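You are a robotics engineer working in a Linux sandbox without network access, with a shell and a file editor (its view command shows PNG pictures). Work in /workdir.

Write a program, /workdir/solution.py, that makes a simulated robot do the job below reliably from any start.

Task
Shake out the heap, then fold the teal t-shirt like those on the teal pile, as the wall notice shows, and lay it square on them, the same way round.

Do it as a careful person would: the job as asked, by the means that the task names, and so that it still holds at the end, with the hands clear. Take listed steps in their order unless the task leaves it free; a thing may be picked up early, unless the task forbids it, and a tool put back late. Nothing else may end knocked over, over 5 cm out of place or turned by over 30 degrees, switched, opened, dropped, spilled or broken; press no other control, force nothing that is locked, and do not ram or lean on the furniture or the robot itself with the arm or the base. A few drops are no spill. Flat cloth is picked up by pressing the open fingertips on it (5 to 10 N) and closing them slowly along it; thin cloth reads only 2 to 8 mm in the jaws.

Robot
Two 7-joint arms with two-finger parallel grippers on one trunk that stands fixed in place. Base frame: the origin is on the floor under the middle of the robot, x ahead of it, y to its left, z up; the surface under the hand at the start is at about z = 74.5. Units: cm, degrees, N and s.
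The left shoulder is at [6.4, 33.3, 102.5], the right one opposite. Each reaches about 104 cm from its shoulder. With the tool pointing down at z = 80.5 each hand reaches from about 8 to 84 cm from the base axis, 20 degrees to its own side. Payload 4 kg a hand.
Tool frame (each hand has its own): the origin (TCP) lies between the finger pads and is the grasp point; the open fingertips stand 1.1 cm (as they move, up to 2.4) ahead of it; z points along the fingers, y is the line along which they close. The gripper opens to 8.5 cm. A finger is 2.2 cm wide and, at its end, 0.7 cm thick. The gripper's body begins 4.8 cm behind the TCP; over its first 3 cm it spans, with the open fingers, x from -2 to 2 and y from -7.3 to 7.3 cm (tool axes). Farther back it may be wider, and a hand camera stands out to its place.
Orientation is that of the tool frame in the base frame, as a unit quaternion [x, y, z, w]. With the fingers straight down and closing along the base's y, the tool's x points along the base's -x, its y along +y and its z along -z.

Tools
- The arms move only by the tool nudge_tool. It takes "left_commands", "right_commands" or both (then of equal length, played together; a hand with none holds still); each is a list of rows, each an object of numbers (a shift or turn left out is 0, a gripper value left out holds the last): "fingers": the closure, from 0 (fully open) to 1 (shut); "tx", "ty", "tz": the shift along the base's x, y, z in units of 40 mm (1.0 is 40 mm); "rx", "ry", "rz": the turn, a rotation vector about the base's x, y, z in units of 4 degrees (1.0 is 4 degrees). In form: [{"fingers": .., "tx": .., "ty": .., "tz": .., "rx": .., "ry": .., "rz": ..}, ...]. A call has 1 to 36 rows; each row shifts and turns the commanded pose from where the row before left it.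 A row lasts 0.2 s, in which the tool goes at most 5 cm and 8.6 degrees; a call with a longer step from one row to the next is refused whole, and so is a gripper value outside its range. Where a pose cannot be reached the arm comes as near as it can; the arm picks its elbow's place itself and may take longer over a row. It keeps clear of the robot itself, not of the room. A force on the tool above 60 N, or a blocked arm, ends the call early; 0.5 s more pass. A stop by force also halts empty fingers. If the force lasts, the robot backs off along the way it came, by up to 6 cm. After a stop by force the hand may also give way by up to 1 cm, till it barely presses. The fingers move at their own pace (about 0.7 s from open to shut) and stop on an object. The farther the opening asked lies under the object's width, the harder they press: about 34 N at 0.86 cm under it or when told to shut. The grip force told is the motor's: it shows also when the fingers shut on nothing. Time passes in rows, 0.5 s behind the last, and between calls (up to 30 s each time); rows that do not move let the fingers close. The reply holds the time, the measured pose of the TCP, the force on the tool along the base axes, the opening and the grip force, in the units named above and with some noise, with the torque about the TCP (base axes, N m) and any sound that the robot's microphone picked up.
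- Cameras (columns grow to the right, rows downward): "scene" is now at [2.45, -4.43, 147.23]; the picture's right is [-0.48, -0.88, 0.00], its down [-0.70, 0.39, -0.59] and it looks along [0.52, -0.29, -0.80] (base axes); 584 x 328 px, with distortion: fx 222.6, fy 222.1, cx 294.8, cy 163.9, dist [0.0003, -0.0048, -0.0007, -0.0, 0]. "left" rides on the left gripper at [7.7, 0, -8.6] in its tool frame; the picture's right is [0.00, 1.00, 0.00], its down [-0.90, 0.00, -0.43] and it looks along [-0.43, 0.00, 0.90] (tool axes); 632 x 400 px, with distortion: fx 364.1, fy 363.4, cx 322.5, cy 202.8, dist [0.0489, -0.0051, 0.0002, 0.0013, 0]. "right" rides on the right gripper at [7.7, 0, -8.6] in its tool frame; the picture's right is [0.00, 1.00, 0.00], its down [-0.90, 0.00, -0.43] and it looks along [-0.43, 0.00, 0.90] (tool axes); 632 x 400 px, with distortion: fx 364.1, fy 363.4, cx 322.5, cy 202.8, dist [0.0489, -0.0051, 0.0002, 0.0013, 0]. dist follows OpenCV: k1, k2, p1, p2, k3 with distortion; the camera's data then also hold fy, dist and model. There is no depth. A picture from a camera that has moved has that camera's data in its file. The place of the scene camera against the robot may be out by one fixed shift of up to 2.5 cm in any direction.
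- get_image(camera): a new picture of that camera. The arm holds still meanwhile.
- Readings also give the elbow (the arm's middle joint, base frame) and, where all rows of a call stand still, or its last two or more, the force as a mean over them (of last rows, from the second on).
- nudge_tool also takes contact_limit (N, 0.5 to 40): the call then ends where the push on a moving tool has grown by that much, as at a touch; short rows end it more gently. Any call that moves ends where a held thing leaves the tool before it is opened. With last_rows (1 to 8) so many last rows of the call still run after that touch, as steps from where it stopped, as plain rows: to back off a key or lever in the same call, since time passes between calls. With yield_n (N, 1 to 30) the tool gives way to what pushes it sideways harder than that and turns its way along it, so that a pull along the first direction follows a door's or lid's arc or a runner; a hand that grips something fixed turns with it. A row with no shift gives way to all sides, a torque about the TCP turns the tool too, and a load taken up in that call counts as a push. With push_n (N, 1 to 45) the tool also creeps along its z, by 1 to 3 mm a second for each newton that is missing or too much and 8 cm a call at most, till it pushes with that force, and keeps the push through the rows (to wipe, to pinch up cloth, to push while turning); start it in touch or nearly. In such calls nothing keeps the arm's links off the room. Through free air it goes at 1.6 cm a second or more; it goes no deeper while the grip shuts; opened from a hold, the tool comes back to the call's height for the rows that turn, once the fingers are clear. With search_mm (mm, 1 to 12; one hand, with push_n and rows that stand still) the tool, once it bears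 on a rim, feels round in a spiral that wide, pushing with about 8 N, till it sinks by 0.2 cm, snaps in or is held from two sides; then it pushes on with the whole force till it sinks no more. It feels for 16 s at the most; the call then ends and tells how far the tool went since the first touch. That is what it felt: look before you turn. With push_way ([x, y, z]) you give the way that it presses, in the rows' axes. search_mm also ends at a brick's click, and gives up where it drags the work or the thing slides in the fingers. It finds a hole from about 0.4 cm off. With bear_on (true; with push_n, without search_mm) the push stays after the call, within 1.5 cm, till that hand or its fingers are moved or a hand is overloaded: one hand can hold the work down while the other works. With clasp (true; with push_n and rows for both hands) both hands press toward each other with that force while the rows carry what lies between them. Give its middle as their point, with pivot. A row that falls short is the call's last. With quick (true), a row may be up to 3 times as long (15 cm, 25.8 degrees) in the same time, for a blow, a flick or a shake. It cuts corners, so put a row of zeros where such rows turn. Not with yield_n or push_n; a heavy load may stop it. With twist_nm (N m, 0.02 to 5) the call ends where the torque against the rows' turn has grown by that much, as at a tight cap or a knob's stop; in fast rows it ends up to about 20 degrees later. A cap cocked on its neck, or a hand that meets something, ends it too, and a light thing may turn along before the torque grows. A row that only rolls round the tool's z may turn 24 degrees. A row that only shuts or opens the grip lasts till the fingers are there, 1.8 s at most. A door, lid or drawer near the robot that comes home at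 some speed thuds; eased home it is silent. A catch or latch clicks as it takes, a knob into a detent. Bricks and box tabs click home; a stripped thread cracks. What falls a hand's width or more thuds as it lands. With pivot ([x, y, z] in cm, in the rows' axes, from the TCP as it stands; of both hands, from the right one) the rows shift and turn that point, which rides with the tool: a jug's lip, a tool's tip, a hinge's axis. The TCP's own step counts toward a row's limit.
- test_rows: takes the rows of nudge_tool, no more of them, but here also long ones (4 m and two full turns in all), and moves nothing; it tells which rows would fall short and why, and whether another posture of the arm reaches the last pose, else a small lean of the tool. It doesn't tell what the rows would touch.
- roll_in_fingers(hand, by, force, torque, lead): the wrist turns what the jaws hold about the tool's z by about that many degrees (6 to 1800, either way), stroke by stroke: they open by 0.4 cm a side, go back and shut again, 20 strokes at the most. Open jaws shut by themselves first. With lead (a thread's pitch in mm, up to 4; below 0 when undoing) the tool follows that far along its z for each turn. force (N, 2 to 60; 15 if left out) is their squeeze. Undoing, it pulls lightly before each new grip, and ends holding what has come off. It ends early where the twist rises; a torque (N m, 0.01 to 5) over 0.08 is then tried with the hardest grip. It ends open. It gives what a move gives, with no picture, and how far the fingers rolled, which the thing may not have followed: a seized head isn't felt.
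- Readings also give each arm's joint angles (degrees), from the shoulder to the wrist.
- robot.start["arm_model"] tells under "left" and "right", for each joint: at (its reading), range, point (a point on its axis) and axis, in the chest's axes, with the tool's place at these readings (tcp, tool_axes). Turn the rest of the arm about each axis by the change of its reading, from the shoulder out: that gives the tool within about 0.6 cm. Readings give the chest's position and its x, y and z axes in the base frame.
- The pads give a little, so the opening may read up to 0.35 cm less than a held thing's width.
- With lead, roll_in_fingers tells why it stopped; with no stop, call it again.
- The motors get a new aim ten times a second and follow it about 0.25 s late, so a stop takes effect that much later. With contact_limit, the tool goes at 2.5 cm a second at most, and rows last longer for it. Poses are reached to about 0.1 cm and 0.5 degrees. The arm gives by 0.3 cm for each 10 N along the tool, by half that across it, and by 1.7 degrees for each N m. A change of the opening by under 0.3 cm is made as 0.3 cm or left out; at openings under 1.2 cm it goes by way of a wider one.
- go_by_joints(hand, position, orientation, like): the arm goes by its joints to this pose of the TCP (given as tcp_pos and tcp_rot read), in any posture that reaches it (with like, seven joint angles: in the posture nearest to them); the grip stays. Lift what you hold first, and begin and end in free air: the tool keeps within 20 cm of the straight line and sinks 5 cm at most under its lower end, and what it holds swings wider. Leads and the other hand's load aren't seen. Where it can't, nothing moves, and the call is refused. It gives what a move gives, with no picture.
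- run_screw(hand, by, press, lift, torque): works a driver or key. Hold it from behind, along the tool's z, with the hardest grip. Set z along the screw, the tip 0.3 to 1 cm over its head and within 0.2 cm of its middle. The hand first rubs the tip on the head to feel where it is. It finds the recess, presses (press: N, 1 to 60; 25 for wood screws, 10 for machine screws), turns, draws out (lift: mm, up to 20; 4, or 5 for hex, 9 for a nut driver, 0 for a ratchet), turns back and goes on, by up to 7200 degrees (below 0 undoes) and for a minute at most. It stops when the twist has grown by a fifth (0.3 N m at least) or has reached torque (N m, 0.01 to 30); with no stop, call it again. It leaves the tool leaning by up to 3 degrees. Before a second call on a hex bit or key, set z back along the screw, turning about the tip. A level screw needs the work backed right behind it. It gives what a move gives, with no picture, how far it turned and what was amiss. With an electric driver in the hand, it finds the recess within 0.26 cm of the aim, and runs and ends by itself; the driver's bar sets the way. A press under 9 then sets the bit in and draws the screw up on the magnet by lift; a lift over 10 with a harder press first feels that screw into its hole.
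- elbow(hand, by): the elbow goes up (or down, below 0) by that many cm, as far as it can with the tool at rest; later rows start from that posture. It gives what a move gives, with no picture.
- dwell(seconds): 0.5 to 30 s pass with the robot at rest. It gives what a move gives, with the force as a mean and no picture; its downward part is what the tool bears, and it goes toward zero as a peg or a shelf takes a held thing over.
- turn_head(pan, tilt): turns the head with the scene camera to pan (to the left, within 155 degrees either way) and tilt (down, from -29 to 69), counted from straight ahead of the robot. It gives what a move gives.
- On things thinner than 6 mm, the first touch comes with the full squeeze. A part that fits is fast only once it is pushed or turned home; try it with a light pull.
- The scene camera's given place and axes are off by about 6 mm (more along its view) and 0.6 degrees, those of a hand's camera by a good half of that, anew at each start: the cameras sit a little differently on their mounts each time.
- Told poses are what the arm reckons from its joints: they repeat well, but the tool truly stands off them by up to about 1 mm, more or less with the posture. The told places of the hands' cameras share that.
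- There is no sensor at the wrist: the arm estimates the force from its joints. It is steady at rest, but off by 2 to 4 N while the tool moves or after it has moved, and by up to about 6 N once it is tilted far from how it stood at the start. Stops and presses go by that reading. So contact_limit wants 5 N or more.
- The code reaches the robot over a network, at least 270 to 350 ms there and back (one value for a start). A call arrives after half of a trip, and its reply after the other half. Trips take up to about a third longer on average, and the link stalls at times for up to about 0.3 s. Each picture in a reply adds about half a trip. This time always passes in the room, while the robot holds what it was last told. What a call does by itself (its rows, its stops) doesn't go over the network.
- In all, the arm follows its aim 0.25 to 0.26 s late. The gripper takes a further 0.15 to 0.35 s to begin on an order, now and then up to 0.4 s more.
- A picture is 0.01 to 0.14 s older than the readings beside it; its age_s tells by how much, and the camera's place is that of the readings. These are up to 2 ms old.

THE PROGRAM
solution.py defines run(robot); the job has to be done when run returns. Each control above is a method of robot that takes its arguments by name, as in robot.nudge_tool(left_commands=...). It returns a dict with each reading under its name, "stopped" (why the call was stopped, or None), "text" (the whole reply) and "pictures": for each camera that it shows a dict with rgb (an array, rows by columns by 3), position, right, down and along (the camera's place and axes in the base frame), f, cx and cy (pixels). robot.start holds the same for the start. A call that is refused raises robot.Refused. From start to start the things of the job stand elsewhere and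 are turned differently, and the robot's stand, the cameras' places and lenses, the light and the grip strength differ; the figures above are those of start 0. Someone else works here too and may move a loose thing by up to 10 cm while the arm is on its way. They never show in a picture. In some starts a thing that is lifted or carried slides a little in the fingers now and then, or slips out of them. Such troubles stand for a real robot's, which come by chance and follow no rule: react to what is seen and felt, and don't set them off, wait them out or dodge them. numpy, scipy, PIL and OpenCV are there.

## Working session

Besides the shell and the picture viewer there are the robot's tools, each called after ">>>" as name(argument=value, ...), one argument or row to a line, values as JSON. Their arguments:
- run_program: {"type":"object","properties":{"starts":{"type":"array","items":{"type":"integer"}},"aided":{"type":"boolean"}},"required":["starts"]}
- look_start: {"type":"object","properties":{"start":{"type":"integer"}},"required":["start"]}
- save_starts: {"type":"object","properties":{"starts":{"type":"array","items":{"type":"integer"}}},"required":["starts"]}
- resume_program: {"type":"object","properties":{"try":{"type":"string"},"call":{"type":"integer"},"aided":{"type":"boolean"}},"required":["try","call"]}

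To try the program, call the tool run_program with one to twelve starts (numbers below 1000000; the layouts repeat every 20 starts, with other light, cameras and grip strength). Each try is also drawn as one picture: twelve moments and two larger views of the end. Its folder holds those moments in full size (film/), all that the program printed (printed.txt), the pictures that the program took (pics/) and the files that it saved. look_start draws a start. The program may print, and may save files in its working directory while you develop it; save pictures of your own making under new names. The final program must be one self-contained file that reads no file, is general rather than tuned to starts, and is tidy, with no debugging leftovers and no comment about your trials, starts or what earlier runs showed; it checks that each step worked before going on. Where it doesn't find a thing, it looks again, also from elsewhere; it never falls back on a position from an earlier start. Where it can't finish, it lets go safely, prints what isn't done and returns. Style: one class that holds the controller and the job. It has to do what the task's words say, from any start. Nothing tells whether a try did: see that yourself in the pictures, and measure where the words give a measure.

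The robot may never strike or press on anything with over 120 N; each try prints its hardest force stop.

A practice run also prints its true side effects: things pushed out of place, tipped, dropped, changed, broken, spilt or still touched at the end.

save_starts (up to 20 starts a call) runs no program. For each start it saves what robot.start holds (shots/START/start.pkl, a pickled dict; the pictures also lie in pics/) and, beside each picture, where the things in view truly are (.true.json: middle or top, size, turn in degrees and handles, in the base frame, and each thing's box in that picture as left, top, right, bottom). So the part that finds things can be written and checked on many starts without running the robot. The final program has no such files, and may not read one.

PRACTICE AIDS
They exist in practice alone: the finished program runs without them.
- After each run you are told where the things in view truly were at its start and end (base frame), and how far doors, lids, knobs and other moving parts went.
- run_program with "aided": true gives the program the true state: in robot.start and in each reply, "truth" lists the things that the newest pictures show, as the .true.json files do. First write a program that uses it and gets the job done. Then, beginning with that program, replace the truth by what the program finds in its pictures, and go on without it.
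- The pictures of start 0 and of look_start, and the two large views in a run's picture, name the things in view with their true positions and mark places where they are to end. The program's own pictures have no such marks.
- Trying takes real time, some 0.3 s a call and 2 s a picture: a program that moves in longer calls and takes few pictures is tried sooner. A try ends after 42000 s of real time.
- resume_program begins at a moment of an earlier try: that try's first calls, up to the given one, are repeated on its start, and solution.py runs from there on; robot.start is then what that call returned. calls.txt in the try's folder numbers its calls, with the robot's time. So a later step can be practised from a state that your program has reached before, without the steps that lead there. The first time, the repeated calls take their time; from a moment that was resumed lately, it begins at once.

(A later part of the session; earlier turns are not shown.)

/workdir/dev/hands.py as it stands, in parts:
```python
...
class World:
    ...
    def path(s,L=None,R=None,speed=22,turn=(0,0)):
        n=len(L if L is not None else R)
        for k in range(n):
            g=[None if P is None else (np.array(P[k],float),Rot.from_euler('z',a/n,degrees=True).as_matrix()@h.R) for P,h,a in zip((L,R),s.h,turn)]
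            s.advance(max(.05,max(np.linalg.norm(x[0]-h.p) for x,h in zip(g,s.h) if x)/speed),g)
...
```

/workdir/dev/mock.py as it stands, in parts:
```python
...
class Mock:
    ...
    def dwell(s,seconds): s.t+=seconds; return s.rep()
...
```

```bash
cd /workdir; cat dev/cloth.py; cat dev/hands.py; cat dev/render.py; cat dev/tl.py; cat dev/mock.py; cat dev/mont.py
```

```text
"""My own rough two-layer t-shirt simulator (table frame, z from the table top)."""
import numpy as np, scipy.sparse as sp, cv2
from scipy.spatial import Delaunay, cKDTree
from jit import *
F=np.float32; I=np.int32
HALF=dict(hem=(22.5,0),pit=(22.5,44),cuff=(29.5,38.5),tip=(35.5,48.5),sh=(22,61.5),neck=(8.5,65.5))
def seg(a,b,h):
    n=max(1,round(np.hypot(*np.subtract(b,a))/h)); return list(np.linspace(a,b,n+1)[:-1])
def mesh(h,H=HALF):
    P=[];T=[];side=[];ids={}
    for f in (0,1):
        drop=(1.8,8.0)[f]; a=np.linspace(0,np.pi/2,200); arc=np.c_[H['neck'][0]*np.cos(a),H['neck'][1]-drop*np.sin(a)]
        s=np.r_[0,np.cumsum(np.hypot(*np.diff(arc,axis=0).T))]; t=np.linspace(0,s[-1],round(s[-1]/h)+1); arc=np.c_[np.interp(t,s,arc[:,0]),np.interp(t,s,arc[:,1])]; arc[-1,0]=0
        O=[];S=[]
        for a,b,sewn in (((0,0),H['hem'],0),(H['hem'],H['pit'],1),(H['pit'],H['cuff'],1),(H['cuff'],H['tip'],0),(H['tip'],H['sh'],1),(H['sh'],H['neck'],1)):
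            q=seg(a,b,h); O+=q; S+=[sewn or (k==0 and a!=(0,0)) for k in range(len(q))]
        O+=list(arc); S+=[1]+[0]*(len(arc)-1); O=np.array(O); O=np.r_[O,O[-2:0:-1]*[-1,1]]; S=S+S[-2:0:-1]
        gx,gy=np.meshgrid(np.arange(-40,40)*h,np.arange(0,90)*h*.866); gx=gx+(np.arange(90)%2)[:,None]*h/2
        G=np.c_[gx.ravel(),gy.ravel()]+f*np.array([.5*h,.29*h])+np.random.default_rng(f).normal(0,.04*h,(gx.size,2)); c=O.astype(F)
        G=np.array([g for g in G if abs(g[0])<40 and g[1]<70 and cv2.pointPolygonTest(c,(float(g[0]),float(g[1])),True)>.55*h])
        Q=np.r_[O,G]
        for it in range(4):
            t=Delaunay(Q).simplices; t=t[[cv2.pointPolygonTest(c,tuple(map(float,m)),True)>.05 for m in Q[t].mean(1)]]
            if it<3:
                acc=np.zeros_like(Q); np.add.at(acc,t.ravel(),np.repeat(Q[t].mean(1),3,0)); n=np.bincount(t.ravel(),minlength=len(Q)); Q[len(O):]=(acc/np.maximum(n,1)[:,None])[len(O):]
        m=[]
        for k,q in enumerate(Q):
            key=tuple(q.round(3)) if k<len(O) and S[k] else (f,k)+(0,)
            if key not in ids: ids[key]=len(P); P.append([*q,0 if len(key)==2 else 2*f-1])
            m.append(ids[key])
        t=np.array(m)[t]; T.append(t if f else t[:,::-1]); side+=[f]*len(t)
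    return np.array(P),np.vstack(T),np.array(side)
def batches(C,dummy,rng):
    todo=list(rng.permutation(len(C))); out=[]
    while todo:
        used=set(); b=[]; k=0
        while len(b)<16 and k<min(len(todo),200):
            if used.isdisjoint(C[todo[k]]): used.update(C[todo[k]]); b.append(todo.pop(k))
            else: k+=1
        out+=b+[-1]*(16-len(b))
    return np.array(out)
class Cloth:
    def __init__(s,h=1.9,Lb=1.3,mu_t=.5,mu_c=.4,th=.2,dt=6e-4,drag=1.0,H=HALF):
        rng=np.random.default_rng(0); s.h=h; s.dt=dt; s.th=th; s.H=H
        s.M,s.T,s.side=mesh(h,H); M,T=s.M,s.T; s.n=n=len(M); s.N=N=(n+4+15)//16*16
        s.x,s.xp,s.v,s.f,s.nrm=(np.zeros((3,N),F) for _ in range(5)); s.w=np.zeros(N,F); s.w[:n]=1
        s.x[:,n:]=np.array([[0],[80],[400]])+np.arange(N-n)*3
        em={}
        for k,t in enumerate(T):
            for a in range(3): em.setdefault(tuple(sorted((t[a],t[(a+1)%3]))),[]).append((t[(a+2)%3],s.side[k]))
        s.opp=np.array([[o[0][0],o[-1][0] if len(o)>1 else -1] for o in em.values()]); s.heal=None
        s.E=E=np.array(list(em)); Hg=np.array([[*e,o[0][0],o[1][0]] for e,o in em.items() if len(o)==2 and o[0][1]==o[1][1]])
        A=sp.coo_matrix((np.ones(2*len(E)),(E.ravel(),E[:,::-1].ravel())),(n,n)).tocsr(); s.avg=(sp.diags(1/np.asarray(A.sum(1)).ravel())@A).astype(F)
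        P=M[:,:2]; L=np.linalg.norm(P[E[:,0]]-P[E[:,1]],axis=1); s.L=L
        cr=lambda a,b:a[:,0]*b[:,1]-a[:,1]*b[:,0]
        area=np.abs(cr(P[T[:,1]]-P[T[:,0]],P[T[:,2]]-P[T[:,0]])).sum()/2/n
        e=P[Hg[:,1]]-P[Hg[:,0]]; le=np.linalg.norm(e,axis=1); W=np.zeros((len(Hg),4)); hs=0
        for k in (2,3):
            d=P[Hg[:,k]]-P[Hg[:,0]]; hk=np.abs(cr(e,d))/le; t=(d*e).sum(1)/le**2; W[:,k]=1/hk; W[:,0]-=(1-t)/hk; W[:,1]-=t/hk; hs=hs+hk
        Kb=981*Lb**3/area*le/(hs/2)
        o=batches(E,n,rng); ei=np.where(o[:,None]<0,[n,n+1],E[o]).T.astype(I).copy(); eL=np.where(o<0,3,L[o]).astype(F); s.ne=len(o)
        o=batches(Hg,n,rng); hi=np.where(o[:,None]<0,n+np.arange(4),Hg[o]).T.astype(I).copy(); hW=np.where(o[:,None]<0,0,W[o]).T.astype(F).copy(); hK=Kb[o].astype(F); s.nh=len(o)
        x,xp,v,f,w=s.x,s.xp,s.v,s.f,s.w; s.p=p=np.zeros(16,F); s.pi=pi=np.zeros(4,I); s.set_pile(66,76,0)
        def integrate():
            X=ld(x); U=ld(v); Nn=ld(s.nrm); Fo=ld(f); Wv=ld(w); vn=dot(U,Nn); k=vn*(vabs(vn)*(.03*drag)+1.0*drag); st(xp,X)
            a=[Fo[j]-Nn[j]*k-U[j]*(.5*drag) for j in range(3)]; a[2]=a[2]-981
            st(x,[X[j]+(U[j]+a[j]*Wv*dt)*dt for j in range(3)])
        def stretch():
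            a,b=ld(ei); A,B=gat(x,a),gat(x,b); wa,wb=gat(w,a),gat(w,b); d=sub(B,A); l=sqrt(dot(d,d)+1e-8); C=l-ld(eL)
            C=sel(C<0,C*.02,C*.7)/(l*(wa+wb+1e-6)); sca(x,a,add(A,scl(d,C*wa))); sca(x,b,sub(B,scl(d,C*wb)))
        def bend():
            ii=ld(hi); Wk=ld(hW); C=None; X0=gat(x,ii[0])
            for k in (1,2,3): t=scl(sub(gat(x,ii[k]),X0),Wk[k]); C=t if C is None else add(C,t)
            C=scl(C,ld(hK)*(vmin(dot(C,C),4)*.2+1))
            for k in range(4): sca(f,ii[k],sub(gat(f,ii[k]),scl(C,Wk[k])))
        def world():
            X=ld(x); Xp=ld(xp); Wv=ld(w)
            def push(X,dist,nv,mu):
                pen=vmax(th/2-dist,0)*Wv; X=add(X,scl(nv,pen)); d=sub(X,Xp); t=sub(d,scl(nv,dot(d,nv)))
                return sub(X,scl(t,vmin(pen*mu*rsqrt(dot(t,t)+1e-16),1)))
            c,sn=par(p,4),par(p,5); a=X[0]-par(p,2); b=X[1]-par(p,3); lx=a*c+b*sn; ly=b*c-a*sn
            dx=lx-clamp(lx,-13.1,13.1); dy=ly-clamp(ly,-17.4,17.4); q=[dx*c-dy*sn,dx*sn+dy*c,vmax(X[2]-2.7,0)+1e-5]; l=sqrt(dot(q,q))
            X=push(X,l-1.2,scl(q,1/l),mu_c*1.2)
            q=[X[0]*0,vmin(X[1]-46,0),X[2]-clamp(X[2],-2.5,-1)+1e-6]; l=sqrt(dot(q,q)); X=push(X,l-1,scl(q,1/l),mu_t)
            X=[vmax(X[0],-68),vmin(X[1],121.5),vmax(X[2],-74.4)]; st(x,X); st(v,scl(sub(X,Xp),1/dt))
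        s.kint,s.kstr,s.kbend,s.kworld=(Kernel(k) for k in (integrate,stretch,bend,world))
        s.lists=[]; CAP=600000; AC=80000; s.iota=np.arange(AC,dtype=I); s.perm=np.zeros(AC,I); HB=19
        s.Tt=T.T.astype(I).copy(); s.Et=E.T.astype(I).copy(); s.cand=cand=np.zeros((2,CAP+32),I); act=np.zeros((2,AC+32),I); s.act=act
        s.stamp=0; s.known=np.zeros(0,np.int64); s.ncross=0; s.fixes=0
        for kind in 'te':
            nb=len(T) if kind=='t' else len(E); na=n if kind=='t' else nb
            B=np.zeros((7,nb+32),F); B[:3,nb:]=1e5; Bi=np.zeros(nb+32,I); A=np.zeros((7,na),F); Ai=np.zeros(na,I); lo=np.zeros(na,I); hi_=np.zeros(na,I)
            ci=np.zeros((4,AC),I); cw=np.zeros((4,AC),F); cm=np.zeros((4,AC),F); cn=np.zeros((3,AC),F); cr0=np.zeros((3,AC),F); cth=np.zeros(AC,F); ck=np.zeros(AC,I); cs=np.zeros(AC,I)
            hk=np.zeros(1<<HB,I); hv=np.zeros((6,1<<HB),F)
            def broad():
                a=old(A); b=ld(B); d=sub(a[:3],b[:3]); u=sub(a[3:6],b[3:6]); u2=dot(u,u)+1e-6; r=a[6]+b[6]+u2*rsqrt(u2)*par(p,0)
                emit(dot(d,d)<r*r,cand,[old(Ai),ld(Bi)])
            def geom(a,b):
                if kind=='t':
                    ii=[a]+gat(s.Tt,b); X=[gat(x,i) for i in ii]; e1=sub(X[2],X[1]); e2=sub(X[3],X[1]); q=sub(X[0],X[1])
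                    a11,a12,a22,b1,b2=dot(e1,e1)+1e-6,dot(e1,e2),dot(e2,e2)+1e-6,dot(q,e1),dot(q,e2); det=1/(a11*a22-a12*a12+1e-7)
                    s_=(b1*a22-b2*a12)*det; t_=(b2*a11-b1*a12)*det; inner=(s_>0)&(t_>0)&(s_+t_<1)
                    s1=clamp(b1/a11,0,1); t2=clamp(b2/a22,0,1); t3=clamp((b2-b1+a11-a12)/(a11+a22-2*a12),0,1); s3=1-t3
                    d1=s1*(s1*a11-2*b1); d2=t2*(t2*a22-2*b2); d3=s3*(s3*a11+2*t3*a12-2*b1)+t3*(t3*a22-2*b2)
                    m=d1<d2; sb=m&s1; tb=andn(m,t2); m=d3<vmin(d1,d2); s_=sel(inner,s_,sel(m,s3,sb)); t_=sel(inner,t_,sel(m,t3,tb))
                    Wk=[const(1),s_+t_-1,-s_,-t_]; r=sub(q,add(scl(e1,s_),scl(e2,t_))); bad=ieq(a,ii[1])|ieq(a,ii[2])|ieq(a,ii[3])
                else:
                    ii=gat(s.Et,a)+gat(s.Et,b); X=[gat(x,i) for i in ii]; e1=sub(X[1],X[0]); e2=sub(X[3],X[2]); q=sub(X[0],X[2])
                    a11,a12,a22,b1,b2=dot(e1,e1)+1e-6,dot(e1,e2),dot(e2,e2)+1e-6,dot(q,e1),dot(q,e2)
                    s_=clamp((a12*b2-b1*a22)/(a11*a22-a12*a12+1e-5),0,1); t_=clamp((a12*s_+b2)/a22,0,1); s_=clamp((a12*t_-b1)/a11,0,1)
                    inner=(s_>0)&(s_<1)&(t_>0)&(t_<1); Wk=[1-s_,s_,t_-1,-t_]; r=sub(add(q,scl(e1,s_)),scl(e2,t_))
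                    bad=ieq(ii[0],ii[2])|ieq(ii[0],ii[3])|ieq(ii[1],ii[2])|ieq(ii[1],ii[3])
                return ii,Wk,r,inner,bad,s_,t_
            def mix(arr,ii,Wk):
                X0=gat(arr,ii[0]); r=None
                for k in (1,2,3): t=scl(sub(gat(arr,ii[k]),X0),Wk[k]); r=t if r is None else add(r,t)
                return r
            def narrow():
                a,b=ld(cand); ii,Wk,r,inner,bad,s_,t_=geom(a,b); l=sqrt(dot(r,r)+1e-12); u=mix(v,ii,Wk)
                ok=l+vmin(dot(u,r)/l,0)*par(p,0)*1.3<th+.06+sqrt(dot(u,u))*par(p,0)*.5
                if kind=='e': ok=ok&(inner|(l<th*.6))
                else: ok=ok&(inner|(l<th*1.6))
                emit(andn(bad,ok),act,[a,b])
            def setup():
                a,b=gat(act,ld(s.perm)); ii,Wk,r,inner,bad,s_,t_=geom(a,b); l=sqrt(dot(r,r)+1e-12); nv=scl(r,1/l)
                key=iadd(imul(a,iconst(16384)),b) if kind=='t' else iadd(imul(iadd(a,b),iconst(16411)),imul(a,b))
                sl=shr(imul(key,iconst(2654435761)),iconst(32-HB)); seen=ieq(gat(hk,sl),iadd(key,par(pi,0))); o=gat(hv,sl)
                sg=1 if kind=='t' else sel(a<b,const(1),const(-1))
                if kind=='e': sg=sel(iadd(a,iconst(1<<29))<iadd(b,iconst(1<<29)),const(1),const(-1)); o=scl(o,sg)
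                flip=seen&inner&(dot(nv,o[:3])<-.5); sgn=sel(flip,const(-1),const(1)); nv=scl(nv,sgn)
                st(ci,ii); st(cw,Wk); m=[Wk[k]*gat(w,ii[k]) for k in range(4)]; den=1/(m[0]*Wk[0]+m[1]*Wk[1]+m[2]*Wk[2]+m[3]*Wk[3]+.05)
                st(cm,scl(m,den)); st(cn,nv); st(cr0,[r[j]-(seen&o[3+j]) for j in range(3)]); st(cth,vmin(l*sgn+.05,th)); st(ck,key); st(cs,sl); st(sgs,sg if kind=='e' else const(1))
            sgs=np.zeros(AC,F)
            def solve():
                ii=ld(ci); Wk=ld(cw); X=[gat(x,i) for i in ii]; r=None
                for k in (1,2,3): t=scl(sub(X[k],X[0]),Wk[k]); r=t if r is None else add(r,t)
                nv=ld(cn); lam=vmax(ld(cth)-dot(r,nv),0); d=sub(r,ld(cr0)); t=sub(d,scl(nv,dot(d,nv)))
                dl=sub(scl(nv,lam),scl(t,vmin(lam*mu_c*rsqrt(dot(t,t)+1e-16),1))); st(cr0,add(r,dl)); m=ld(cm); on=lam>0
                for k in range(4): sca(x,ii[k],add(X[k],scl(dl,m[k])),on)
            def save():
                r=mix(x,ld(ci),ld(cw)); sl=ld(cs); sca(hk,sl,iadd(ld(ck),par(pi,1))); sca(hv,sl,scl(ld(cn)+sub(r,ld(cr0)),ld(sgs)))
            s.lists.append(dict(kind=kind,A=A,Ai=Ai,B=B,Bi=Bi,lo=lo,hi=hi_,nb=nb,n=0,broad=Kernel(broad,lo,hi_,CAP),narrow=Kernel(narrow,cap=AC-32),setup=Kernel(setup),solve=Kernel(solve),save=Kernel(save)))
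        xA,xB=s.lists[1],s.lists[0]; s.xlo=np.zeros(len(E),I); s.xhi=np.zeros(len(E),I)
        def xbroad():
            a=old(xA['A']); b=ld(xB['B']); d=sub(a[:3],b[:3]); u=sub(a[3:6],b[3:6]); r=(a[6]+b[6])*.92+sqrt(dot(u,u))*par(p,0); emit(dot(d,d)<r*r,cand,[old(xA['Ai']),ld(xB['Bi'])])
        def cross(a,b): return [a[1]*b[2]-a[2]*b[1],a[2]*b[0]-a[0]*b[2],a[0]*b[1]-a[1]*b[0]]
        def xnarrow():
            a,b=ld(cand); ii=gat(s.Et,a)+gat(s.Tt,b); X=[gat(x,i) for i in ii]; d=sub(X[1],X[0]); e1=sub(X[3],X[2]); e2=sub(X[4],X[2]); pp=cross(d,e2); det=1/(dot(e1,pp)+1e-9)
            o=sub(X[0],X[2]); q=cross(o,e1); u_=dot(o,pp)*det; v_=dot(d,q)*det; w_=dot(e2,q)*det; bad=None
            for i in ii[:2]:
                for j in ii[2:]: bad=ieq(i,j) if bad is None else bad|ieq(i,j)
            emit(andn(bad,(u_>0)&(v_>0)&(u_+v_<1)&(w_>0)&(w_<1)),act,[a,b])
        s.kxb=Kernel(xbroad,s.xlo,s.xhi,CAP); s.kxn=Kernel(xnarrow,cap=AC-32)
        s.t=0; s.still=0
        s.VT=sp.coo_matrix((np.ones(T.size,F),(T.ravel(),np.repeat(np.arange(len(T)),3))),(n,len(T))).tocsr(); s.count=0
    def set_pile(s,u,v,deg): s.pile=(u,v,deg); s.p[2:6]=u,v,np.cos(np.radians(deg)),np.sin(np.radians(deg))
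    @property
    def X(s): return s.x[:,:s.n].T
    def flat(s,u,v,deg,face_up=False):
        a=np.radians(deg-90); sg=1 if face_up else -1; px=s.M[:,0]*sg; py=s.M[:,1]-32
        s.x[:,:s.n]=u+px*np.cos(a)-py*np.sin(a),v+px*np.sin(a)+py*np.cos(a),s.th*1.1+sg*s.M[:,2]*s.th*.55; s.v[:]=0; s.still=0
    def near(s,px,py): return int(np.argmin(np.hypot(s.M[:,0]-px,s.M[:,1]-py)))
    def contacts(s,T):
        s.p[0]=T; s.stamp+=1; s.pi[:2]=(s.stamp-1)*7%1000003,s.stamp*7%1000003; n=s.n
        xv=np.concatenate([s.x[:,:n],s.v[:,:n]]); ax=int(np.argmax(xv[:3].std(1))); vm=min(1.,2*T*float(np.abs(xv[3+ax]-xv[3+ax].mean()).max()))
        for L in s.lists:
            if L['kind']=='t':
                q=[xv.take(i,1) for i in s.Tt]; c=(q[0]+q[1]+q[2])*F(1/3); r=np.sqrt(np.max([((k[:3]-c[:3])**2).sum(0) for k in q],0))
                if s.count%4==0:
                    a,b=q[1][:3]-q[0][:3],q[2][:3]-q[0][:3]; nn=s.VT@np.stack([a[1]*b[2]-a[2]*b[1],a[2]*b[0]-a[0]*b[2],a[0]*b[1]-a[1]*b[0]],1); s.nrm[:,:n]=(nn/(np.linalg.norm(nn,axis=1)[:,None]+.3)).T
            else:
                q=[xv.take(i,1) for i in s.Et]; c=(q[0]+q[1])*F(.5); r=np.sqrt(((q[0][:3]-c[:3])**2).sum(0))
            o=np.argsort(c[ax]); nb=L['nb']; B=L['B']; B[:6,:nb]=c.take(o,1); B[6,:nb]=r[o]; L['Bi'][:nb]=o; key=B[ax,:nb]; R=s.h*.75
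            if L['kind']=='t':
                o=np.argsort(xv[ax]); L['A'][:6]=xv.take(o,1); L['A'][6]=s.th*.6; L['Ai'][:]=o; k=L['A'][ax]
                L['lo'][:]=4*np.searchsorted(key,k-R-vm); L['hi'][:]=4*np.searchsorted(key,k+R+vm)
            else:
                L['A'][:]=B[:,:nb]; L['A'][6]+=s.th*.2; L['Ai'][:]=o; L['lo'][:]=4*(s.iota[:nb]+1); L['hi'][:]=4*np.searchsorted(key,key+1.2*s.h+vm)
            m=L['broad'].f(len(L['Ai'])); L['m']=m; s.cand[:,m:m+16]=0 if L['kind']=='e' else [[s.T[0,0]],[0]]
            m=L['narrow'].f(m) if m else 0; nbt=(m+15)//16; L['n']=16*nbt
            if m:
                s.perm[:16*nbt]=np.minimum(s.iota[:nbt,None]+s.iota[:16]*nbt,m-1).ravel(); L['setup'].f(16*nbt)
        key=s.lists[0]['B'][ax,:len(s.T)]; k=s.lists[1]['A'][ax]; s.xlo[:]=4*np.searchsorted(key,k-s.h*1.1); s.xhi[:]=4*np.searchsorted(key,k+s.h*1.1)
        s.xm=m=s.kxb.f(len(k)); s.cand[:,m:m+16]=0; s.x0=s.x.copy()
    def untangle(s):
        from scipy.sparse.csgraph import connected_components
        links=np.zeros((0,5),I); x=s.x
        for it in range(8):
            m=s.kxn.f(s.xm); a,b=s.act[0,:m].astype(np.int64),s.act[1,:m]; key=a*65536+b
            new=~np.isin(key,s.known) if m else key
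            if not m or not new.any(): break
            links=np.r_[links,np.c_[s.E[a[new]],s.T[b[new]]]]; ids,inv=np.unique(links,return_inverse=True); inv=inv.reshape(-1,5)
< truncated lines 193-198 >
...   for j in range(3):
                x[j,ids]=s.x0[j,ids]+(np.bincount(lab,wt*(x[j,ids]-s.x0[j,ids]))/tot)[lab]; s.v[j,ids]=(np.bincount(lab,wt*s.v[j,ids])/tot)[lab]
            s.fixes+=1
        s.known=key; s.ncross=m
    def plan(s):
        vm=float(np.sqrt(((s.v[:,:s.n]**2).sum(0)).max())); s.vmax=vm
        return int(np.clip(.6/(vm+1)/s.dt/4,1,4))*4
    def step(s,k):
        s.contacts(k*s.dt); s.count+=1; sol=[(L['solve'].f,L['n']) for L in s.lists if L['n']]; N=s.N
        for i in range(k):
            if i%4==0: s.f[:]=0; s.kbend.f(s.nh)
            s.kint.f(N); s.kstr.f(s.ne)
            for f,m in sol: f(m)
            s.kworld.f(N)
        s.untangle()
        for L in s.lists:
            if L['n']: L['save'].f(L['n'])
        V=s.v[:,:s.n]; V+=((s.avg@V.T).T-V)*(s.w[:s.n]*F(25*k*s.dt)); s.t+=k*s.dt
    def run(s,T):
        t=s.t+T
        while s.t<t: s.step(s.plan())
"""Gripper model on top of my cloth simulator (table frame, z from the table top)."""
from cloth import *
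from scipy.spatial.transform import Rotation as Rot
def down(close,tilt=0,az=0):
    """tool frame: fingers closing along azimuth close"""
    a=np.radians(close); y=np.array([np.cos(a),np.sin(a),0]); z=np.array([0,0,-1.]); R=np.c_[np.cross(y,z),y,z]
    b=np.radians(az); return Rot.from_rotvec(np.radians(tilt)*np.array([np.sin(b),-np.cos(b),0])).as_matrix()@R
def tip_ahead(gap): return 2.4-1.3*(gap/8.5)**2.6
class Hand:
    def __init__(s,cl):
        s.c=cl; s.p=np.array([0,0,200.]); s.R=down(0); s.gap=8.5; s.aim=8.5; s.ids=np.zeros(0,int); s.loc=np.zeros((0,3)); s.state='open'; s.read=8.5; s.layers=0; s.depth=99
    def local(s): return (s.c.X-s.p)@s.R
    def drop(s):
        c=s.c; c.w[s.ids]=1; had=len(s.ids); s.ids=np.zeros(0,int); s.state='open'; c.still=0
        if had:
            v=c.v.copy(); near=np.r_[np.linalg.norm(c.X-s.p,axis=1)<9,np.zeros(c.N-c.n,bool)]
            for i in range(14): c.v[:]=0; c.step(1 if i<8 else 2)
            c.v[:]=v*~near
    def fingers(s,dt):
        c=s.c
        if s.aim>s.gap+1e-6:
            if len(s.ids): s.drop()
            s.gap=min(s.aim,s.gap+12*dt); s.read=s.gap; s.state='open'
        elif s.aim<s.gap-1e-6 and s.state!='held':
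            g=max(s.aim,s.gap-6*dt); tz=tip_ahead(s.gap)
            if s.state=='open':
                L=s.local(); pad=(np.abs(L[:,0])<1.1+.42*c.h)&(L[:,2]<tz+.7+1.1*abs(s.R[2,0]))&(L[:,2]>-4)&(c.w[:c.n]>0)
                if (pad&(np.abs(L[:,1])<s.gap/2+1.2)).any():
                    i=np.nonzero(pad&(np.abs(np.abs(L[:,1])-s.gap/2-.35)<.5*c.h)&(L[:,2]>tz-3))[0]
                    s.ids=i; s.loc=L[i].copy(); s.sg=np.sign(L[i,1]); c.w[i]=0; s.state='closing'; s.z0=c.X[i,2].copy(); s.g0=s.gap
                    s.mid=np.nonzero(pad&(np.abs(L[:,1])<s.gap/2)&(c.w[:c.n]>0))[0]
            if s.state=='closing':
                c.still=0; y=s.loc[:,1]-s.sg*(s.gap-g)/2; s.loc[:,1]=s.sg*np.maximum(s.sg*y,.3+.8*(s.z0-.1).clip(0,1.2))
                L=(c.X[s.mid]-s.p)@s.R; over=L[:,1]-L[:,1].clip(-g/2-.2,g/2+.2)
                c.v[:,s.mid]+=(-s.R[:,1][:,None]*over*(9000*dt)+np.array([0,0,2200*dt])[:,None]).astype(F)
                if g<.9:
                    L=s.local(); i=np.union1d(s.ids,s.mid[np.abs(L[s.mid,1])<1.3]); i=i[(L[i,2]<tz+1.2)]
                    c.w[s.ids]=1; s.ids=i; s.loc=L[i].copy(); c.w[i]=0; s.state='held' if len(i) else 'open'
                    s.read=min(2.5,.14+.018*len(i)*(c.h/1.9)**2); s.gap=g=s.read
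            if s.state!='held': s.gap=s.read=g
    def drive(s,p,R,dt):
        s.p,s.R=p,R
        if len(s.ids):
            T=s.loc@R.T+p
            if s.state=='closing': T[:,2]=s.z0
            T[:,2]=np.maximum(T[:,2],.1); s.c.v[:,s.ids]=((T-s.c.X[s.ids])/dt).T
class World:
    def __init__(s,**kw):
        s.c=Cloth(**kw); s.h=[Hand(s.c),Hand(s.c)]; s.t=0; s.awake=0; s.on_frame=None; s.ft=0
    def advance(s,T,goal=None):
        """goal: per hand (p,R) or None"""
        c=s.c; goal=goal or [None,None]; A=[]
        for h,g in zip(s.h,goal):
            g=g or (h.p,h.R); A.append((h.p.copy(),h.R.copy(),np.asarray(g[0],float),Rot.from_matrix(g[1]@h.R.T).as_rotvec()))
            if len(h.ids) and (np.abs(A[-1][2]-h.p).max()>1e-3 or np.abs(A[-1][3]).max()>1e-4): c.still=0
        t=0
        while t<T-1e-9:
            sleep=c.still>.25
            if sleep: dt=min(.02,T-t)
            else:
                k=c.plan(); dt=k*c.dt
            t+=dt; f=min(1,t/T)
            for h,(p0,R0,p1,w) in zip(s.h,A):
                h.fingers(dt); th=np.linalg.norm(w)*f; R=R0
                if th>1e-9:
                    a=w*f/th; K=np.array([[0,-a[2],a[1]],[a[2],0,-a[0]],[-a[1],a[0],0]]); R=(np.eye(3)+np.sin(th)*K+(1-np.cos(th))*K@K)@R0
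                h.drive(p0+(p1-p0)*f,R,dt)
            if not sleep:
                c.step(k); s.awake+=dt
                moving=any(len(h.ids) and (h.state=='closing' or np.abs(a[2]-a[0]).max()>1e-3) for h,a in zip(s.h,A))
                c.still=c.still+dt if not moving and np.percentile(np.abs(c.v[:,:c.n:7]).max(0),97)<.7 else 0
                if c.still>.25: c.v[:]=0
        s.t+=t
    # direct helpers for strategy tests
    def pinch(s,spots,gap=4.5):
        for h,q in zip(s.h,spots):
            if q is None: continue
            h.drop(); h.gap=h.aim=gap; h.R=down(q[2]); h.p=np.array([q[0],q[1],(q[3] if len(q)>3 else 0)+2.3]); h.aim=0
        s.advance(gap/6+.1)
    def path(s,L=None,R=None,speed=22,turn=(0,0)):
        n=len(L if L is not None else R)
        for k in range(n):
            g=[None if P is None else (np.array(P[k],float),Rot.from_euler('z',a/n,degrees=True).as_matrix()@h.R) for P,h,a in zip((L,R),s.h,turn)]
            s.advance(max(.05,max(np.linalg.norm(x[0]-h.p) for x,h in zip(g,s.h) if x)/speed),g)
    def release(s,which=(0,1),wait=.8):
        s.advance(.3)
        for k in which: s.h[k].aim=5
        s.advance(wait)
    def at(s,px,py): return s.c.X[s.c.near(px,py)].astype(float)
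def crossings(c):
    X=c.X.astype(float); E,T=c.E,c.T
    m=cKDTree(X[E].mean(1)).sparse_distance_matrix(cKDTree(X[T].mean(1)),c.h*1.15,output_type='ndarray'); e,t=E[m['i']],T[m['j']]
    k=~(e[:,:,None]==t[:,None,:]).any((1,2)); e,t=e[k],t[k]
    o=X[e[:,0]]; d=X[e[:,1]]-o; a=X[t[:,0]]; e1=X[t[:,1]]-a; e2=X[t[:,2]]-a; p=np.cross(d,e2); det=(e1*p).sum(1)+1e-12; s=o-a; u=(s*p).sum(1)/det; q=np.cross(s,e1); v=(d*q).sum(1)/det; w=(e2*q).sum(1)/det
    k=(u>0)&(v>0)&(u+v<1)&(w>0)&(w<1); e,t=e[k],t[k]; far=np.linalg.norm(c.M[e[:,0],:2]-c.M[t[:,0],:2],axis=1)>5
    return int((~far).sum()),int(far.sum()),e,t
def hang(w,m0,m1,r=2.2):
    """start hanging from two pattern points, hands along v"""
    c=w.c
    for h in w.h: h.drop()
    d=np.subtract(m1,m0); D=np.hypot(*d); e=d/D; nrm=np.array([e[1],-e[0]]); P=c.M[:,:2]-m0
    sg=1 if (P@nrm).mean()>0 else -1
    rng=np.random.default_rng(int(D*100)); a=P@e; b=P@nrm*sg
    c.x[:,:c.n]=c.M[:,2]*.13*sg+.8*np.sin(a/7+rng.uniform(0,6))*b/50+.004*np.minimum(b,0)**2*rng.choice([-1,1]),a-D/2+76,85-b; c.v[:]=0; c.still=0; c.stamp+=5
    for h,m in zip(w.h,(m0,m1)):
        j=np.nonzero(np.hypot(*(c.M[:,:2]-m).T)<r)[0]; h.R=down(90); h.p=c.X[j].mean(0).astype(float); h.ids=j; h.loc=h.local()[j]; c.w[j]=0; h.state='held'; h.aim=h.gap=0
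    return D
import numpy as np, cv2
def raster(uv,z,T,W,H):
    """returns triangle id, barycentrics, depth per pixel"""
    P=uv[T].astype(np.float32); Zt=z[T]; ok=(Zt.min(1)>1.0)
    lo=np.maximum(np.ceil(P.min(1)),0).astype(int); hi=np.minimum(np.floor(P.max(1)),[W-1,H-1]).astype(int); sz=hi-lo+1
    e1=P[:,1]-P[:,0]; e2=P[:,2]-P[:,0]; det=e1[:,0]*e2[:,1]-e1[:,1]*e2[:,0]
    ids=np.nonzero(ok&(sz>0).all(1)&(np.abs(det)>1e-6))[0]; D=np.zeros(W*H,np.float32); tid=np.full(W*H,-1); B=np.zeros((W*H,2),np.float32)
    cnt=sz[ids].prod(1); cs=np.cumsum(cnt)
    for part in np.split(ids,np.searchsorted(cs,np.arange(1,cs[-1]//1500000+1)*1500000) if len(ids) else []):
        if not len(part): continue
        c=sz[part].prod(1); t=np.repeat(part,c); k=np.arange(c.sum())-np.repeat(np.cumsum(c)-c,c); y,x=np.divmod(k,sz[t,0]); x+=lo[t,0]; y+=lo[t,1]
        dx=(x-P[t,0,0]).astype(np.float32); dy=(y-P[t,0,1]).astype(np.float32); a=(dx*e2[t,1]-dy*e2[t,0])/det[t]; b=(dy*e1[t,0]-dx*e1[t,1])/det[t]
        m=(a>=0)&(b>=0)&(a+b<=1); t,a,b,px=t[m],a[m],b[m],(y*W+x)[m]
        iz=((1-a-b)/Zt[t,0]+a/Zt[t,1]+b/Zt[t,2]).astype(np.float32); np.maximum.at(D,px,iz); m=D[px]==iz
        tid[px[m]]=t[m]; B[px[m],0]=a[m]; B[px[m],1]=b[m]
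    return tid,B,np.where(D>0,1/np.maximum(D,1e-9),1e4)
def print_colour(x,y):
    """colour of the shirt's front at pattern x,y"""
    c=np.tile(np.array([50,104,108],np.float32),(len(x),1)); d=65.5-y; ax=np.abs(x)
    c[((ax<2.6)&(d>16.5)&(d<26)&~((ax<1.9)&(d>17.3)&(d<25.6)))|((ax<2.8)&(d>26)&(d<29.5))|((ax<8)&(d>31)&(d<34.5)&(np.sin(x*4.5)>-.6))]=(205,202,178)
    c[(ax<1.1)&(d>19.8)&(d<25)]=(210,130,55); return c
def cloth_pixels(cl,X,tid,B,view):
    T=cl.T; fn=np.cross(X[T[:,1]]-X[T[:,0]],X[T[:,2]]-X[T[:,0]]); fn/=np.linalg.norm(fn,axis=1)[:,None]+1e-9
    vn=np.zeros((2,len(X),3)); np.add.at(vn,(np.repeat(cl.side,3),T.ravel()),np.repeat(fn,3,0))
    w=np.c_[1-B.sum(1),B]; n=(vn[cl.side[tid][:,None],T[tid]]*w[...,None]).sum(1); n/=np.linalg.norm(n,axis=1)[:,None]+1e-9
    out=(fn[tid]*view).sum(1)<0; n*=np.where(out,1,-1)[:,None]; m=(cl.M[T[tid],:2]*w[...,None]).sum(1)
    c=print_colour(np.where(out&(cl.side[tid]==1),m[:,0],99),m[:,1])
    return c*(.62+.42*np.clip(n@np.array([.25,-.35,.9]),-.3,1))[:,None]
def ao(img,D,sc):
    d=np.minimum(D,300).astype(np.float32); o=np.clip((d-cv2.GaussianBlur(np.minimum(d,cv2.erode(d,np.ones((9,9)))+4),(0,0),sc)).clip(0,2)*.28,0,.4)
    return img*(1-o*(d<cv2.erode(d,np.ones((9,9)))+8))[...,None]
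def view(cl,X=None,box=(-70,90,35,123),s=3.,el=90):
    """debug view, orthographic from above (el=90) or obliquely from the robot's side"""
    X=np.array(cl.X if X is None else X,float); W,H=int((box[1]-box[0])*s),int((box[3]-box[2])*s); e=np.radians(el)
    pr=lambda X:np.c_[(X[:,0]-box[0])*s,(box[3]-(box[2]+(X[:,1]-box[2])*np.sin(e)+X[:,2]*np.cos(e)))*s]
    tid,B,D=raster(pr(X),250-X[:,2]*np.sin(e)+X[:,1]*np.cos(e),cl.T,W,H); img=np.full((H*W,3),150,np.float32); m=tid>=0
    img=img.reshape(H,W,3); u,v,a=cl.pile; a=np.radians(a); c=np.array([[-14.3,-18.6],[14.3,-18.6],[14.3,18.6],[-14.3,18.6]])@np.array([[np.cos(a),np.sin(a)],[-np.sin(a),np.cos(a)]])+[u,v]
    cv2.fillPoly(img,[pr(np.c_[c,np.full(4,3.9)]).round().astype(np.int32)],(190,120,120)); cv2.polylines(img,[pr(np.array([[-66,45,0],[126,45,0],[126,121,0],[-66,121,0.]])).astype(np.int32)],True,(90,60,30))
    img=img.reshape(-1,3); img[m]=cloth_pixels(cl,X,tid[m],B[m],np.array([0,np.cos(e),-np.sin(e)]))*1.35
    return ao(img.reshape(H,W,3),np.where(m,D,250 if el==90 else D[m].max()).reshape(H,W),2).clip(0,255).astype(np.uint8)[...,::-1].copy()
def sheet(ims,cols,path='/workdir/dev/o.png'):
    ims=list(ims)+[ims[0]*0]*(-len(ims)%cols); cv2.imwrite(path,np.vstack([np.hstack(ims[i:i+cols]) for i in range(0,len(ims),cols)]))
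from hands import *; from render import *; import time,sys,pickle
H=dict(hem=(22.5,0),pit=(22.5,46),cuff=(29.5,41),tip=(35.5,51),sh=(22,64),neck=(8.5,68))
kw=dict(zip(('Lb','mu_c','mu_t'),{'a':(1.0,.8,.6),'b':(1.5,.6,.5),'c':(1.25,1.,.5)}[sys.argv[1]]),H=H); ims=[]
w=World(**kw); c=w.c; c.set_pile(110,78,0)
def snap(el=90,sz=(42,34),s=3.4):
    m=(c.X.min(0)+c.X.max(0))/2; ims.append(view(c,box=(m[0]-sz[0],m[0]+sz[0],m[1]-sz[1],m[1]+sz[1]),s=s,el=el))
def arc(a,b,h,n=8,z1=3,z0=2.3): 
    s=np.linspace(0,1,n+1)[1:]; return [(*(np.array(a)+(np.array(b)-a)*(1-np.cos(np.pi*x))/2),z0+(z1-z0)*x+h*np.sin(np.pi*x)) for x in s]
def restore(X):
    for h in w.h: h.drop(); h.aim=h.gap=5
    c.x[:,:c.n]=X.T; c.v[:]=0; c.stamp+=5; c.still=0; w.advance(.1)
import sys,os,importlib.util,pickle
sys.path.insert(0,'/workdir/dev')
from kin import *
class Mock:
    class Refused(Exception): pass
    def __init__(s,n):
        s.start=pickle.load(open(f'/workdir/shots/{n%20}/start.pkl','rb')); s.arm={h:Arm(s.start,h) for h in('left','right')}
        s.q={h:s.arm[h].q0.copy() for h in s.arm}; s.t=0; s.gap={h:8.5 for h in s.arm}; s.note=''
    def rep(s):
        r={'t':s.t,'stopped':None,'text':s.note,'pictures':{}}; s.note=''; s.t+=.4
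        for h,a in s.arm.items():
            p,R,P,_=a.fk(s.q[h]); r.update({h+'_tcp_pos':p,h+'_tcp_rot':Rot.from_matrix(R).as_quat(),h+'_ft_force':np.zeros(3),h+'_finger_gap':s.gap[h],h+'_joint angles':s.q[h],h+'_elbow':P[3]})
        return r
    def nudge_tool(s,left_commands=None,right_commands=None,quick=False,**kw):
        n=0
        for h,rows in (('left',left_commands),('right',right_commands)):
            if not rows: continue
            assert len(rows)<=36; n=len(rows); p,R,_,_=s.arm[h].fk(s.q[h])
            for i,r in enumerate(rows):
                d=4*np.array([r.get(k,0) for k in('tx','ty','tz')]); w=4*np.array([r.get(k,0) for k in('rx','ry','rz')]); k=3 if quick else 1
                if np.linalg.norm(d)>5*k or np.linalg.norm(w)>8.6*k: raise s.Refused(f'long row {h} {i} {d} {w}')
                p=p+d; R=Rot.from_rotvec(np.radians(w)).as_matrix()@R
                s.q[h],e,er,_=s.arm[h].ik(p,R,s.q[h],n=16)
                if e>.5 or er>2: s.note+=f'{h} out of reach row {i} {e:.1f} {er:.1f}\n'; break
                if 'fingers' in r: s.gap[h]=max(.4,8.5*(1-r['fingers']))
        s.t+=.2*n+.5; return s.rep()
    def go_by_joints(s,hand,position,orientation,like=None):
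        s.q[hand],e,er,_=s.arm[hand].ik(np.array(position),Rot.from_quat(orientation).as_matrix(),like); assert e<.3; s.t+=3; return s.rep()
    def turn_head(s,pan,tilt): s.t+=1.5; return s.rep()
    def dwell(s,seconds): s.t+=seconds; return s.rep()
    def get_image(s,camera): s.t+=.5; return {'pictures':{camera:s.start['pictures']['scene']}}
if __name__=='__main__':
    os.environ['START']=sys.argv[1]
    sp=importlib.util.spec_from_file_location('sol','/workdir/solution.py'); m=importlib.util.module_from_spec(sp); sp.loader.exec_module(m); m.run(Mock(int(sys.argv[1])))
    if os.path.exists('/workdir/dev/batch.t0'): os.remove('/workdir/dev/batch.t0')
import sys,glob,cv2,numpy as np,os
# usage: mont.py run cols scale [filter substrings]
run=glob.glob('/workdir/runs/'+sys.argv[1]+'*')[0]; cols=int(sys.argv[2]); sc=float(sys.argv[3]); f=sys.argv[4:]
fs=sorted(glob.glob(run+'/pics/*.png'))
fs=[x for x in fs if (any(k in os.path.basename(x) for k in f) if f else not os.path.basename(x).startswith('000'))]
ims=[]
for x in fs:
    a=cv2.imread(x); b=np.zeros((400,632,3),np.uint8); b[:a.shape[0],:a.shape[1]]=a
    b=cv2.resize(b,None,fx=sc,fy=sc,interpolation=cv2.INTER_AREA if sc<1 else cv2.INTER_CUBIC); cv2.putText(b,os.path.basename(x)[:-4],(3,14),0,.5,(0,255,255),1); ims.append(b)
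ims+=[ims[0]*0]*(-len(ims)%cols)
cv2.imwrite('/workdir/dev/o.png',np.vstack([np.hstack(ims[i:i+cols]) for i in range(0,len(ims),cols)])); print(len(fs))
```

```bash
cd /workdir; ls -la runs/003_start0 runs/005_start0 runs/006_start0; cat runs/005_start0/calls.txt | head -60; cat dev/t10.py; cat dev/t9.py
```

```text
runs/003_start0:
total 1132
drwxr-xr-x  4 agent agent    4096 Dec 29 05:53 .
drwxr-xr-x 18 agent agent    4096 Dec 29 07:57 ..
-rw-r--r--  1 agent agent     333 Jan  1  1970 calls.txt
drwxr-xr-x  2 agent agent    4096 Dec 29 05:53 film
-rw-r--r--  1 agent agent 1125101 Jan  1  1970 film.png
drwxr-xr-x  2 agent agent    4096 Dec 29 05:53 pics
-rw-r--r--  1 agent agent    5782 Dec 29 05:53 printed.txt
-rw-r--r--  1 agent agent    1691 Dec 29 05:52 solution.py

runs/005_start0:
total 1144
drwxr-xr-x  4 agent agent    4096 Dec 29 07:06 .
drwxr-xr-x 18 agent agent    4096 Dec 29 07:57 ..
-rw-r--r--  1 agent agent     215 Jan  1  1970 calls.txt
drwxr-xr-x  2 agent agent    4096 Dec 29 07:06 film
-rw-r--r--  1 agent agent 1139189 Jan  1  1970 film.png
drwxr-xr-x  2 agent agent    4096 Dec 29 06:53 pics
-rw-r--r--  1 agent agent    2097 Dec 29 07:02 printed.txt
-rw-r--r--  1 agent agent    2201 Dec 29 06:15 solution.py

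runs/006_start0:
total 1276
drwxr-xr-x  4 agent agent    4096 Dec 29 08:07 .
drwxr-xr-x 18 agent agent    4096 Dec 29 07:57 ..
-rw-r--r--  1 agent agent    1963 Jan  1  1970 calls.txt
drwxr-xr-x  2 agent agent    4096 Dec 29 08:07 film
-rw-r--r--  1 agent agent 1272679 Jan  1  1970 film.png
-rw-r--r--  1 agent agent    4176 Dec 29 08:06 log.txt
drwxr-xr-x  2 agent agent    4096 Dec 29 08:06 pics
-rw-r--r--  1 agent agent       0 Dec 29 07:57 printed.txt
-rw-r--r--  1 agent agent    2076 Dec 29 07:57 solution.py
1 1.5 s turn_head
2 6.3 s nudge_tool
3 6.7 s get_image
4 11.4 s nudge_tool
5 11.8 s get_image
6 13.9 s nudge_tool
7 22.6 s nudge_tool
8 28.9 s nudge_tool
9 36.2 s nudge_tool
10 36.6 s get_image
11 43.8 s nudge_tool
from tl import *
X0=pickle.load(open(sys.argv[1]+'.pkl','rb')); s=np.linspace(0,1,15)[1:]
def side(): 
    m=(c.X.min(0)+c.X.max(0))/2; im=view(c,box=(m[0]-22,m[0]+22,55,103),s=3.4,el=20); ims.append(im)
for mode,rot,hh in (('collar',120,9),('fold',120,9),('fold',120,15),('fold',60,10),('fold',0,10),('book',120,9)):
    X=X0+[(18 if mode=='collar' else -10),0,0]
    if mode=='book': m=X.mean(0); X=Rot.from_euler('z',90,degrees=True).apply(X-m)+m
    restore(X); u0,u1=X[:,0].min(),X[:,0].max()
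    if mode=='collar': m=X[X[:,0]>u1-9,1]; a=np.array([u1-4,m.min()+1.5]); b=np.array([u1-4,m.max()-1.5]); Ln=u1-u0-4; sg=-1
    else: m=X[X[:,0]<u0+5,1]; a=np.array([u0+2,m.min()+1.5]); b=np.array([u0+2,m.max()-(3 if mode=='book' else 1.5)]); Ln=u1-u0-2; sg=1
    w.pinch([(*a,90),(*b,90)],4.5); R0=w.h[0].R
    for k,x in enumerate(s):
        R=Rot.from_euler('y',sg*rot*min(1,x*2.5),degrees=True).as_matrix()@R0
        w.advance(.27,[(np.array([p[0]+sg*x*(2*Ln+6),p[1]+d*min(1,4*x),np.interp(x,[0,.15,.75,.93,1],[2.3,hh,hh,5,3])]),R) for p,d in ((a,-.3),(b,.3))])
        if k in (5,10): side()
    w.release(); snap(sz=(22,24)); print(sys.argv[1],mode,np.ptp(c.X,axis=0),c.ncross)
sheet(ims,9,sys.argv[1]+'.png')
from tl import *
VC=80; G=3
def sleeve(sg,du=0): b=np.array([7.,VC+sg*33.8]); return (*b,90),arc(b,[7+du,VC-sg*1.8],7)
def corner(sg,du=0): b=np.array([-42.3,VC+sg*21.8]); return (*b,90),arc(b,[-42.3+du,VC+sg*9.3],2.5)
def one(m): w.pinch([None,m[0]],G); w.path(R=m[1]); w.release()
for var in range(3):
    c.flat(-12,VC,0); c.stamp+=5; w.advance(.3)
    if var==0: one(sleeve(1,-2)); snap(); one(corner(1))
    if var==1: one(corner(1,2)); snap(); one(sleeve(1))
    if var==2: a,b=corner(1),sleeve(1); w.pinch([a[0],b[0]],G); w.path(L=a[1],R=b[1]); w.release(); snap()
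    a,b=corner(-1),sleeve(-1); w.pinch([a[0],b[0]],G); w.path(L=a[1],R=b[1]); w.release(); snap()
m=c.X[c.X[:,0]<-40,1]; a=np.array([-43,m.min()+2]); b=np.array([-43,m.max()-2]); d=np.array([60,0])
w.pinch([(*a,0),(*b,0)],G); w.path(L=arc(a,a+d,18,12,3.5),R=arc(b,b+d,18,12,3.5)); w.release(); snap(); X0=c.X.copy(); print(np.ptp(X0,axis=0)); pickle.dump(X0,open(sys.argv[1]+'.pkl','wb'))
u0,u1=X0[:,0].min(),X0[:,0].max(); s=np.linspace(0,1,13)[1:]
for mode in ('collar','fold','foldq'):
    restore(X0)
    if mode=='collar': m=X0[X0[:,0]>u1-9,1]; a=np.array([u1-6,m.min()+1.5]); b=np.array([u1-6,m.max()-1.5]); Ln=u1-u0-6; sg=-1
    else: m=X0[X0[:,0]<u0+5,1]; a=np.array([u0+1.5,m.min()+2]); b=np.array([u0+1.5,m.max()-2]); Ln=u1-u0-2; sg=1
    w.pinch([(*a,90 if sg<0 else 0),(*b,90 if sg<0 else 0)],4.5)
    Pp=lambda a:[(a[0]+sg*(Ln*(1-np.cos(np.pi*x))*.95+6*x*x),a[1],2.3+1.5*x+(Ln-1)*np.sin(np.pi*x)) for x in s]
    w.path(L=Pp(a),R=Pp(b),speed=45 if 'q' in mode else 22); w.release(); snap(); print(mode,np.ptp(c.X,axis=0),c.ncross)
sheet(ims,5,sys.argv[1]+'.png')
```

```bash
cd /workdir; head -24 runs/006_start0/calls.txt; cp solution.py dev/exp006.py; cat > solution.py <<'EOF'
import sys,time; sys.path.insert(0,'/workdir/dev')
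def run(robot):
    print('began',time.time(),robot.start['t'],list(robot.start.get('pictures',{})))
    r=robot.dwell(seconds=10); print(time.time(),r['t'])
EOF
```

```text
1 1.5 s turn_head
2 6.3 s nudge_tool
3 7.9 s nudge_tool
4 9.1 s nudge_tool
5 10.6 s nudge_tool
6 12.1 s nudge_tool
7 13.6 s nudge_tool
8 14.7 s nudge_tool
9 16.3 s nudge_tool
10 17.4 s nudge_tool
11 18.9 s nudge_tool
12 20.3 s nudge_tool
13 21.9 s nudge_tool
14 23.0 s nudge_tool
15 24.6 s nudge_tool
16 25.7 s nudge_tool
17 27.2 s nudge_tool
18 28.7 s nudge_tool
19 30.1 s nudge_tool
20 31.3 s nudge_tool
21 32.9 s nudge_tool
22 34.0 s nudge_tool
23 35.4 s nudge_tool
24 36.9 s nudge_tool
```

>>> resume_program(
  try="006_start0",
  call=12,
)

```text
start 0: the program ran to its end; ended at 31 s after 1 calls; force stops 0; side effects: none; picture: runs/007_start0/film.png
truly, at the start (base frame, cm): teal t-shirt middle [60.8, -42.1, 78.9], its own corners (two of the hem, then the upper outer ends) [[53.6, -36.0, 74.9], [62.9, -41.5, 74.7], [46.3, -45.3, 75.7], [60.2, -33.0, 74.6]], the middle of its top edge [66.3, -52.1, 75.0], 12% lying open
truly, at the end (base frame, cm): teal t-shirt middle [60.8, -42.1, 78.9], its own corners (two of the hem, then the upper outer ends) [[53.6, -36.0, 74.9], [62.9, -41.5, 74.7], [46.3, -45.3, 75.7], [60.2, -33.0, 74.6]], the middle of its top edge [66.3, -52.1, 75.0], 12% lying open; folded teal t-shirt middle [7.6, -100.7, 75.4], turned -142.0 degrees; folded teal t-shirt middle [7.4, -100.3, 77.4], turned -139.0 degrees
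began 1798532493.0341625 20.3 []
1798532521.662312 31.3
```

```bash
ls /workdir/runs
```

```text
002_start1
003_start0
004_start0
005_start0
005_start1
005_start10
005_start11
005_start2
005_start3
005_start4
005_start5
005_start6
005_start7
005_start8
005_start9
006_start0
007_start0
```

```bash
cd /workdir; cat runs/007_start0/calls.txt; ls runs/007_start0 runs/007_start0/pics
```

```text
1 1.5 s turn_head
2 6.3 s nudge_tool
3 7.9 s nudge_tool
4 9.1 s nudge_tool
5 10.6 s nudge_tool
6 12.1 s nudge_tool
7 13.6 s nudge_tool
8 14.7 s nudge_tool
9 16.3 s nudge_tool
10 17.4 s nudge_tool
11 18.9 s nudge_tool
12 20.3 s nudge_tool
13 31.3 s dwell
runs/007_start0:
calls.txt
film
film.png
printed.txt
solution.pyls: cannot access 'runs/007_start0/pics': No such file or directory
```

>>> resume_program(
  try="007_start0",
  call=13,
)

```text
start 0: the program ran to its end; ended at 42 s after 1 calls; force stops 0; side effects: none; picture: runs/008_start0/film.png
truly, at the start (base frame, cm): teal t-shirt middle [60.8, -42.1, 78.9], its own corners (two of the hem, then the upper outer ends) [[53.6, -36.0, 74.9], [62.9, -41.5, 74.7], [46.3, -45.3, 75.7], [60.2, -33.0, 74.6]], the middle of its top edge [66.3, -52.1, 75.0], 12% lying open
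truly, at the end (base frame, cm): teal t-shirt middle [60.8, -42.1, 78.9], its own corners (two of the hem, then the upper outer ends) [[53.6, -36.0, 74.9], [62.9, -41.5, 74.7], [46.3, -45.3, 75.7], [60.2, -33.0, 74.6]], the middle of its top edge [66.3, -52.1, 75.0], 12% lying open; folded teal t-shirt middle [7.6, -100.7, 75.4], turned -142.0 degrees; folded teal t-shirt middle [7.4, -100.3, 77.4], turned -139.0 degrees
began 1798532936.1778777 31.3 []
1798532960.9300547 42.1
```

```bash
ls /workdir/runs | tail -3
```

```text
006_start0
007_start0
008_start0
```

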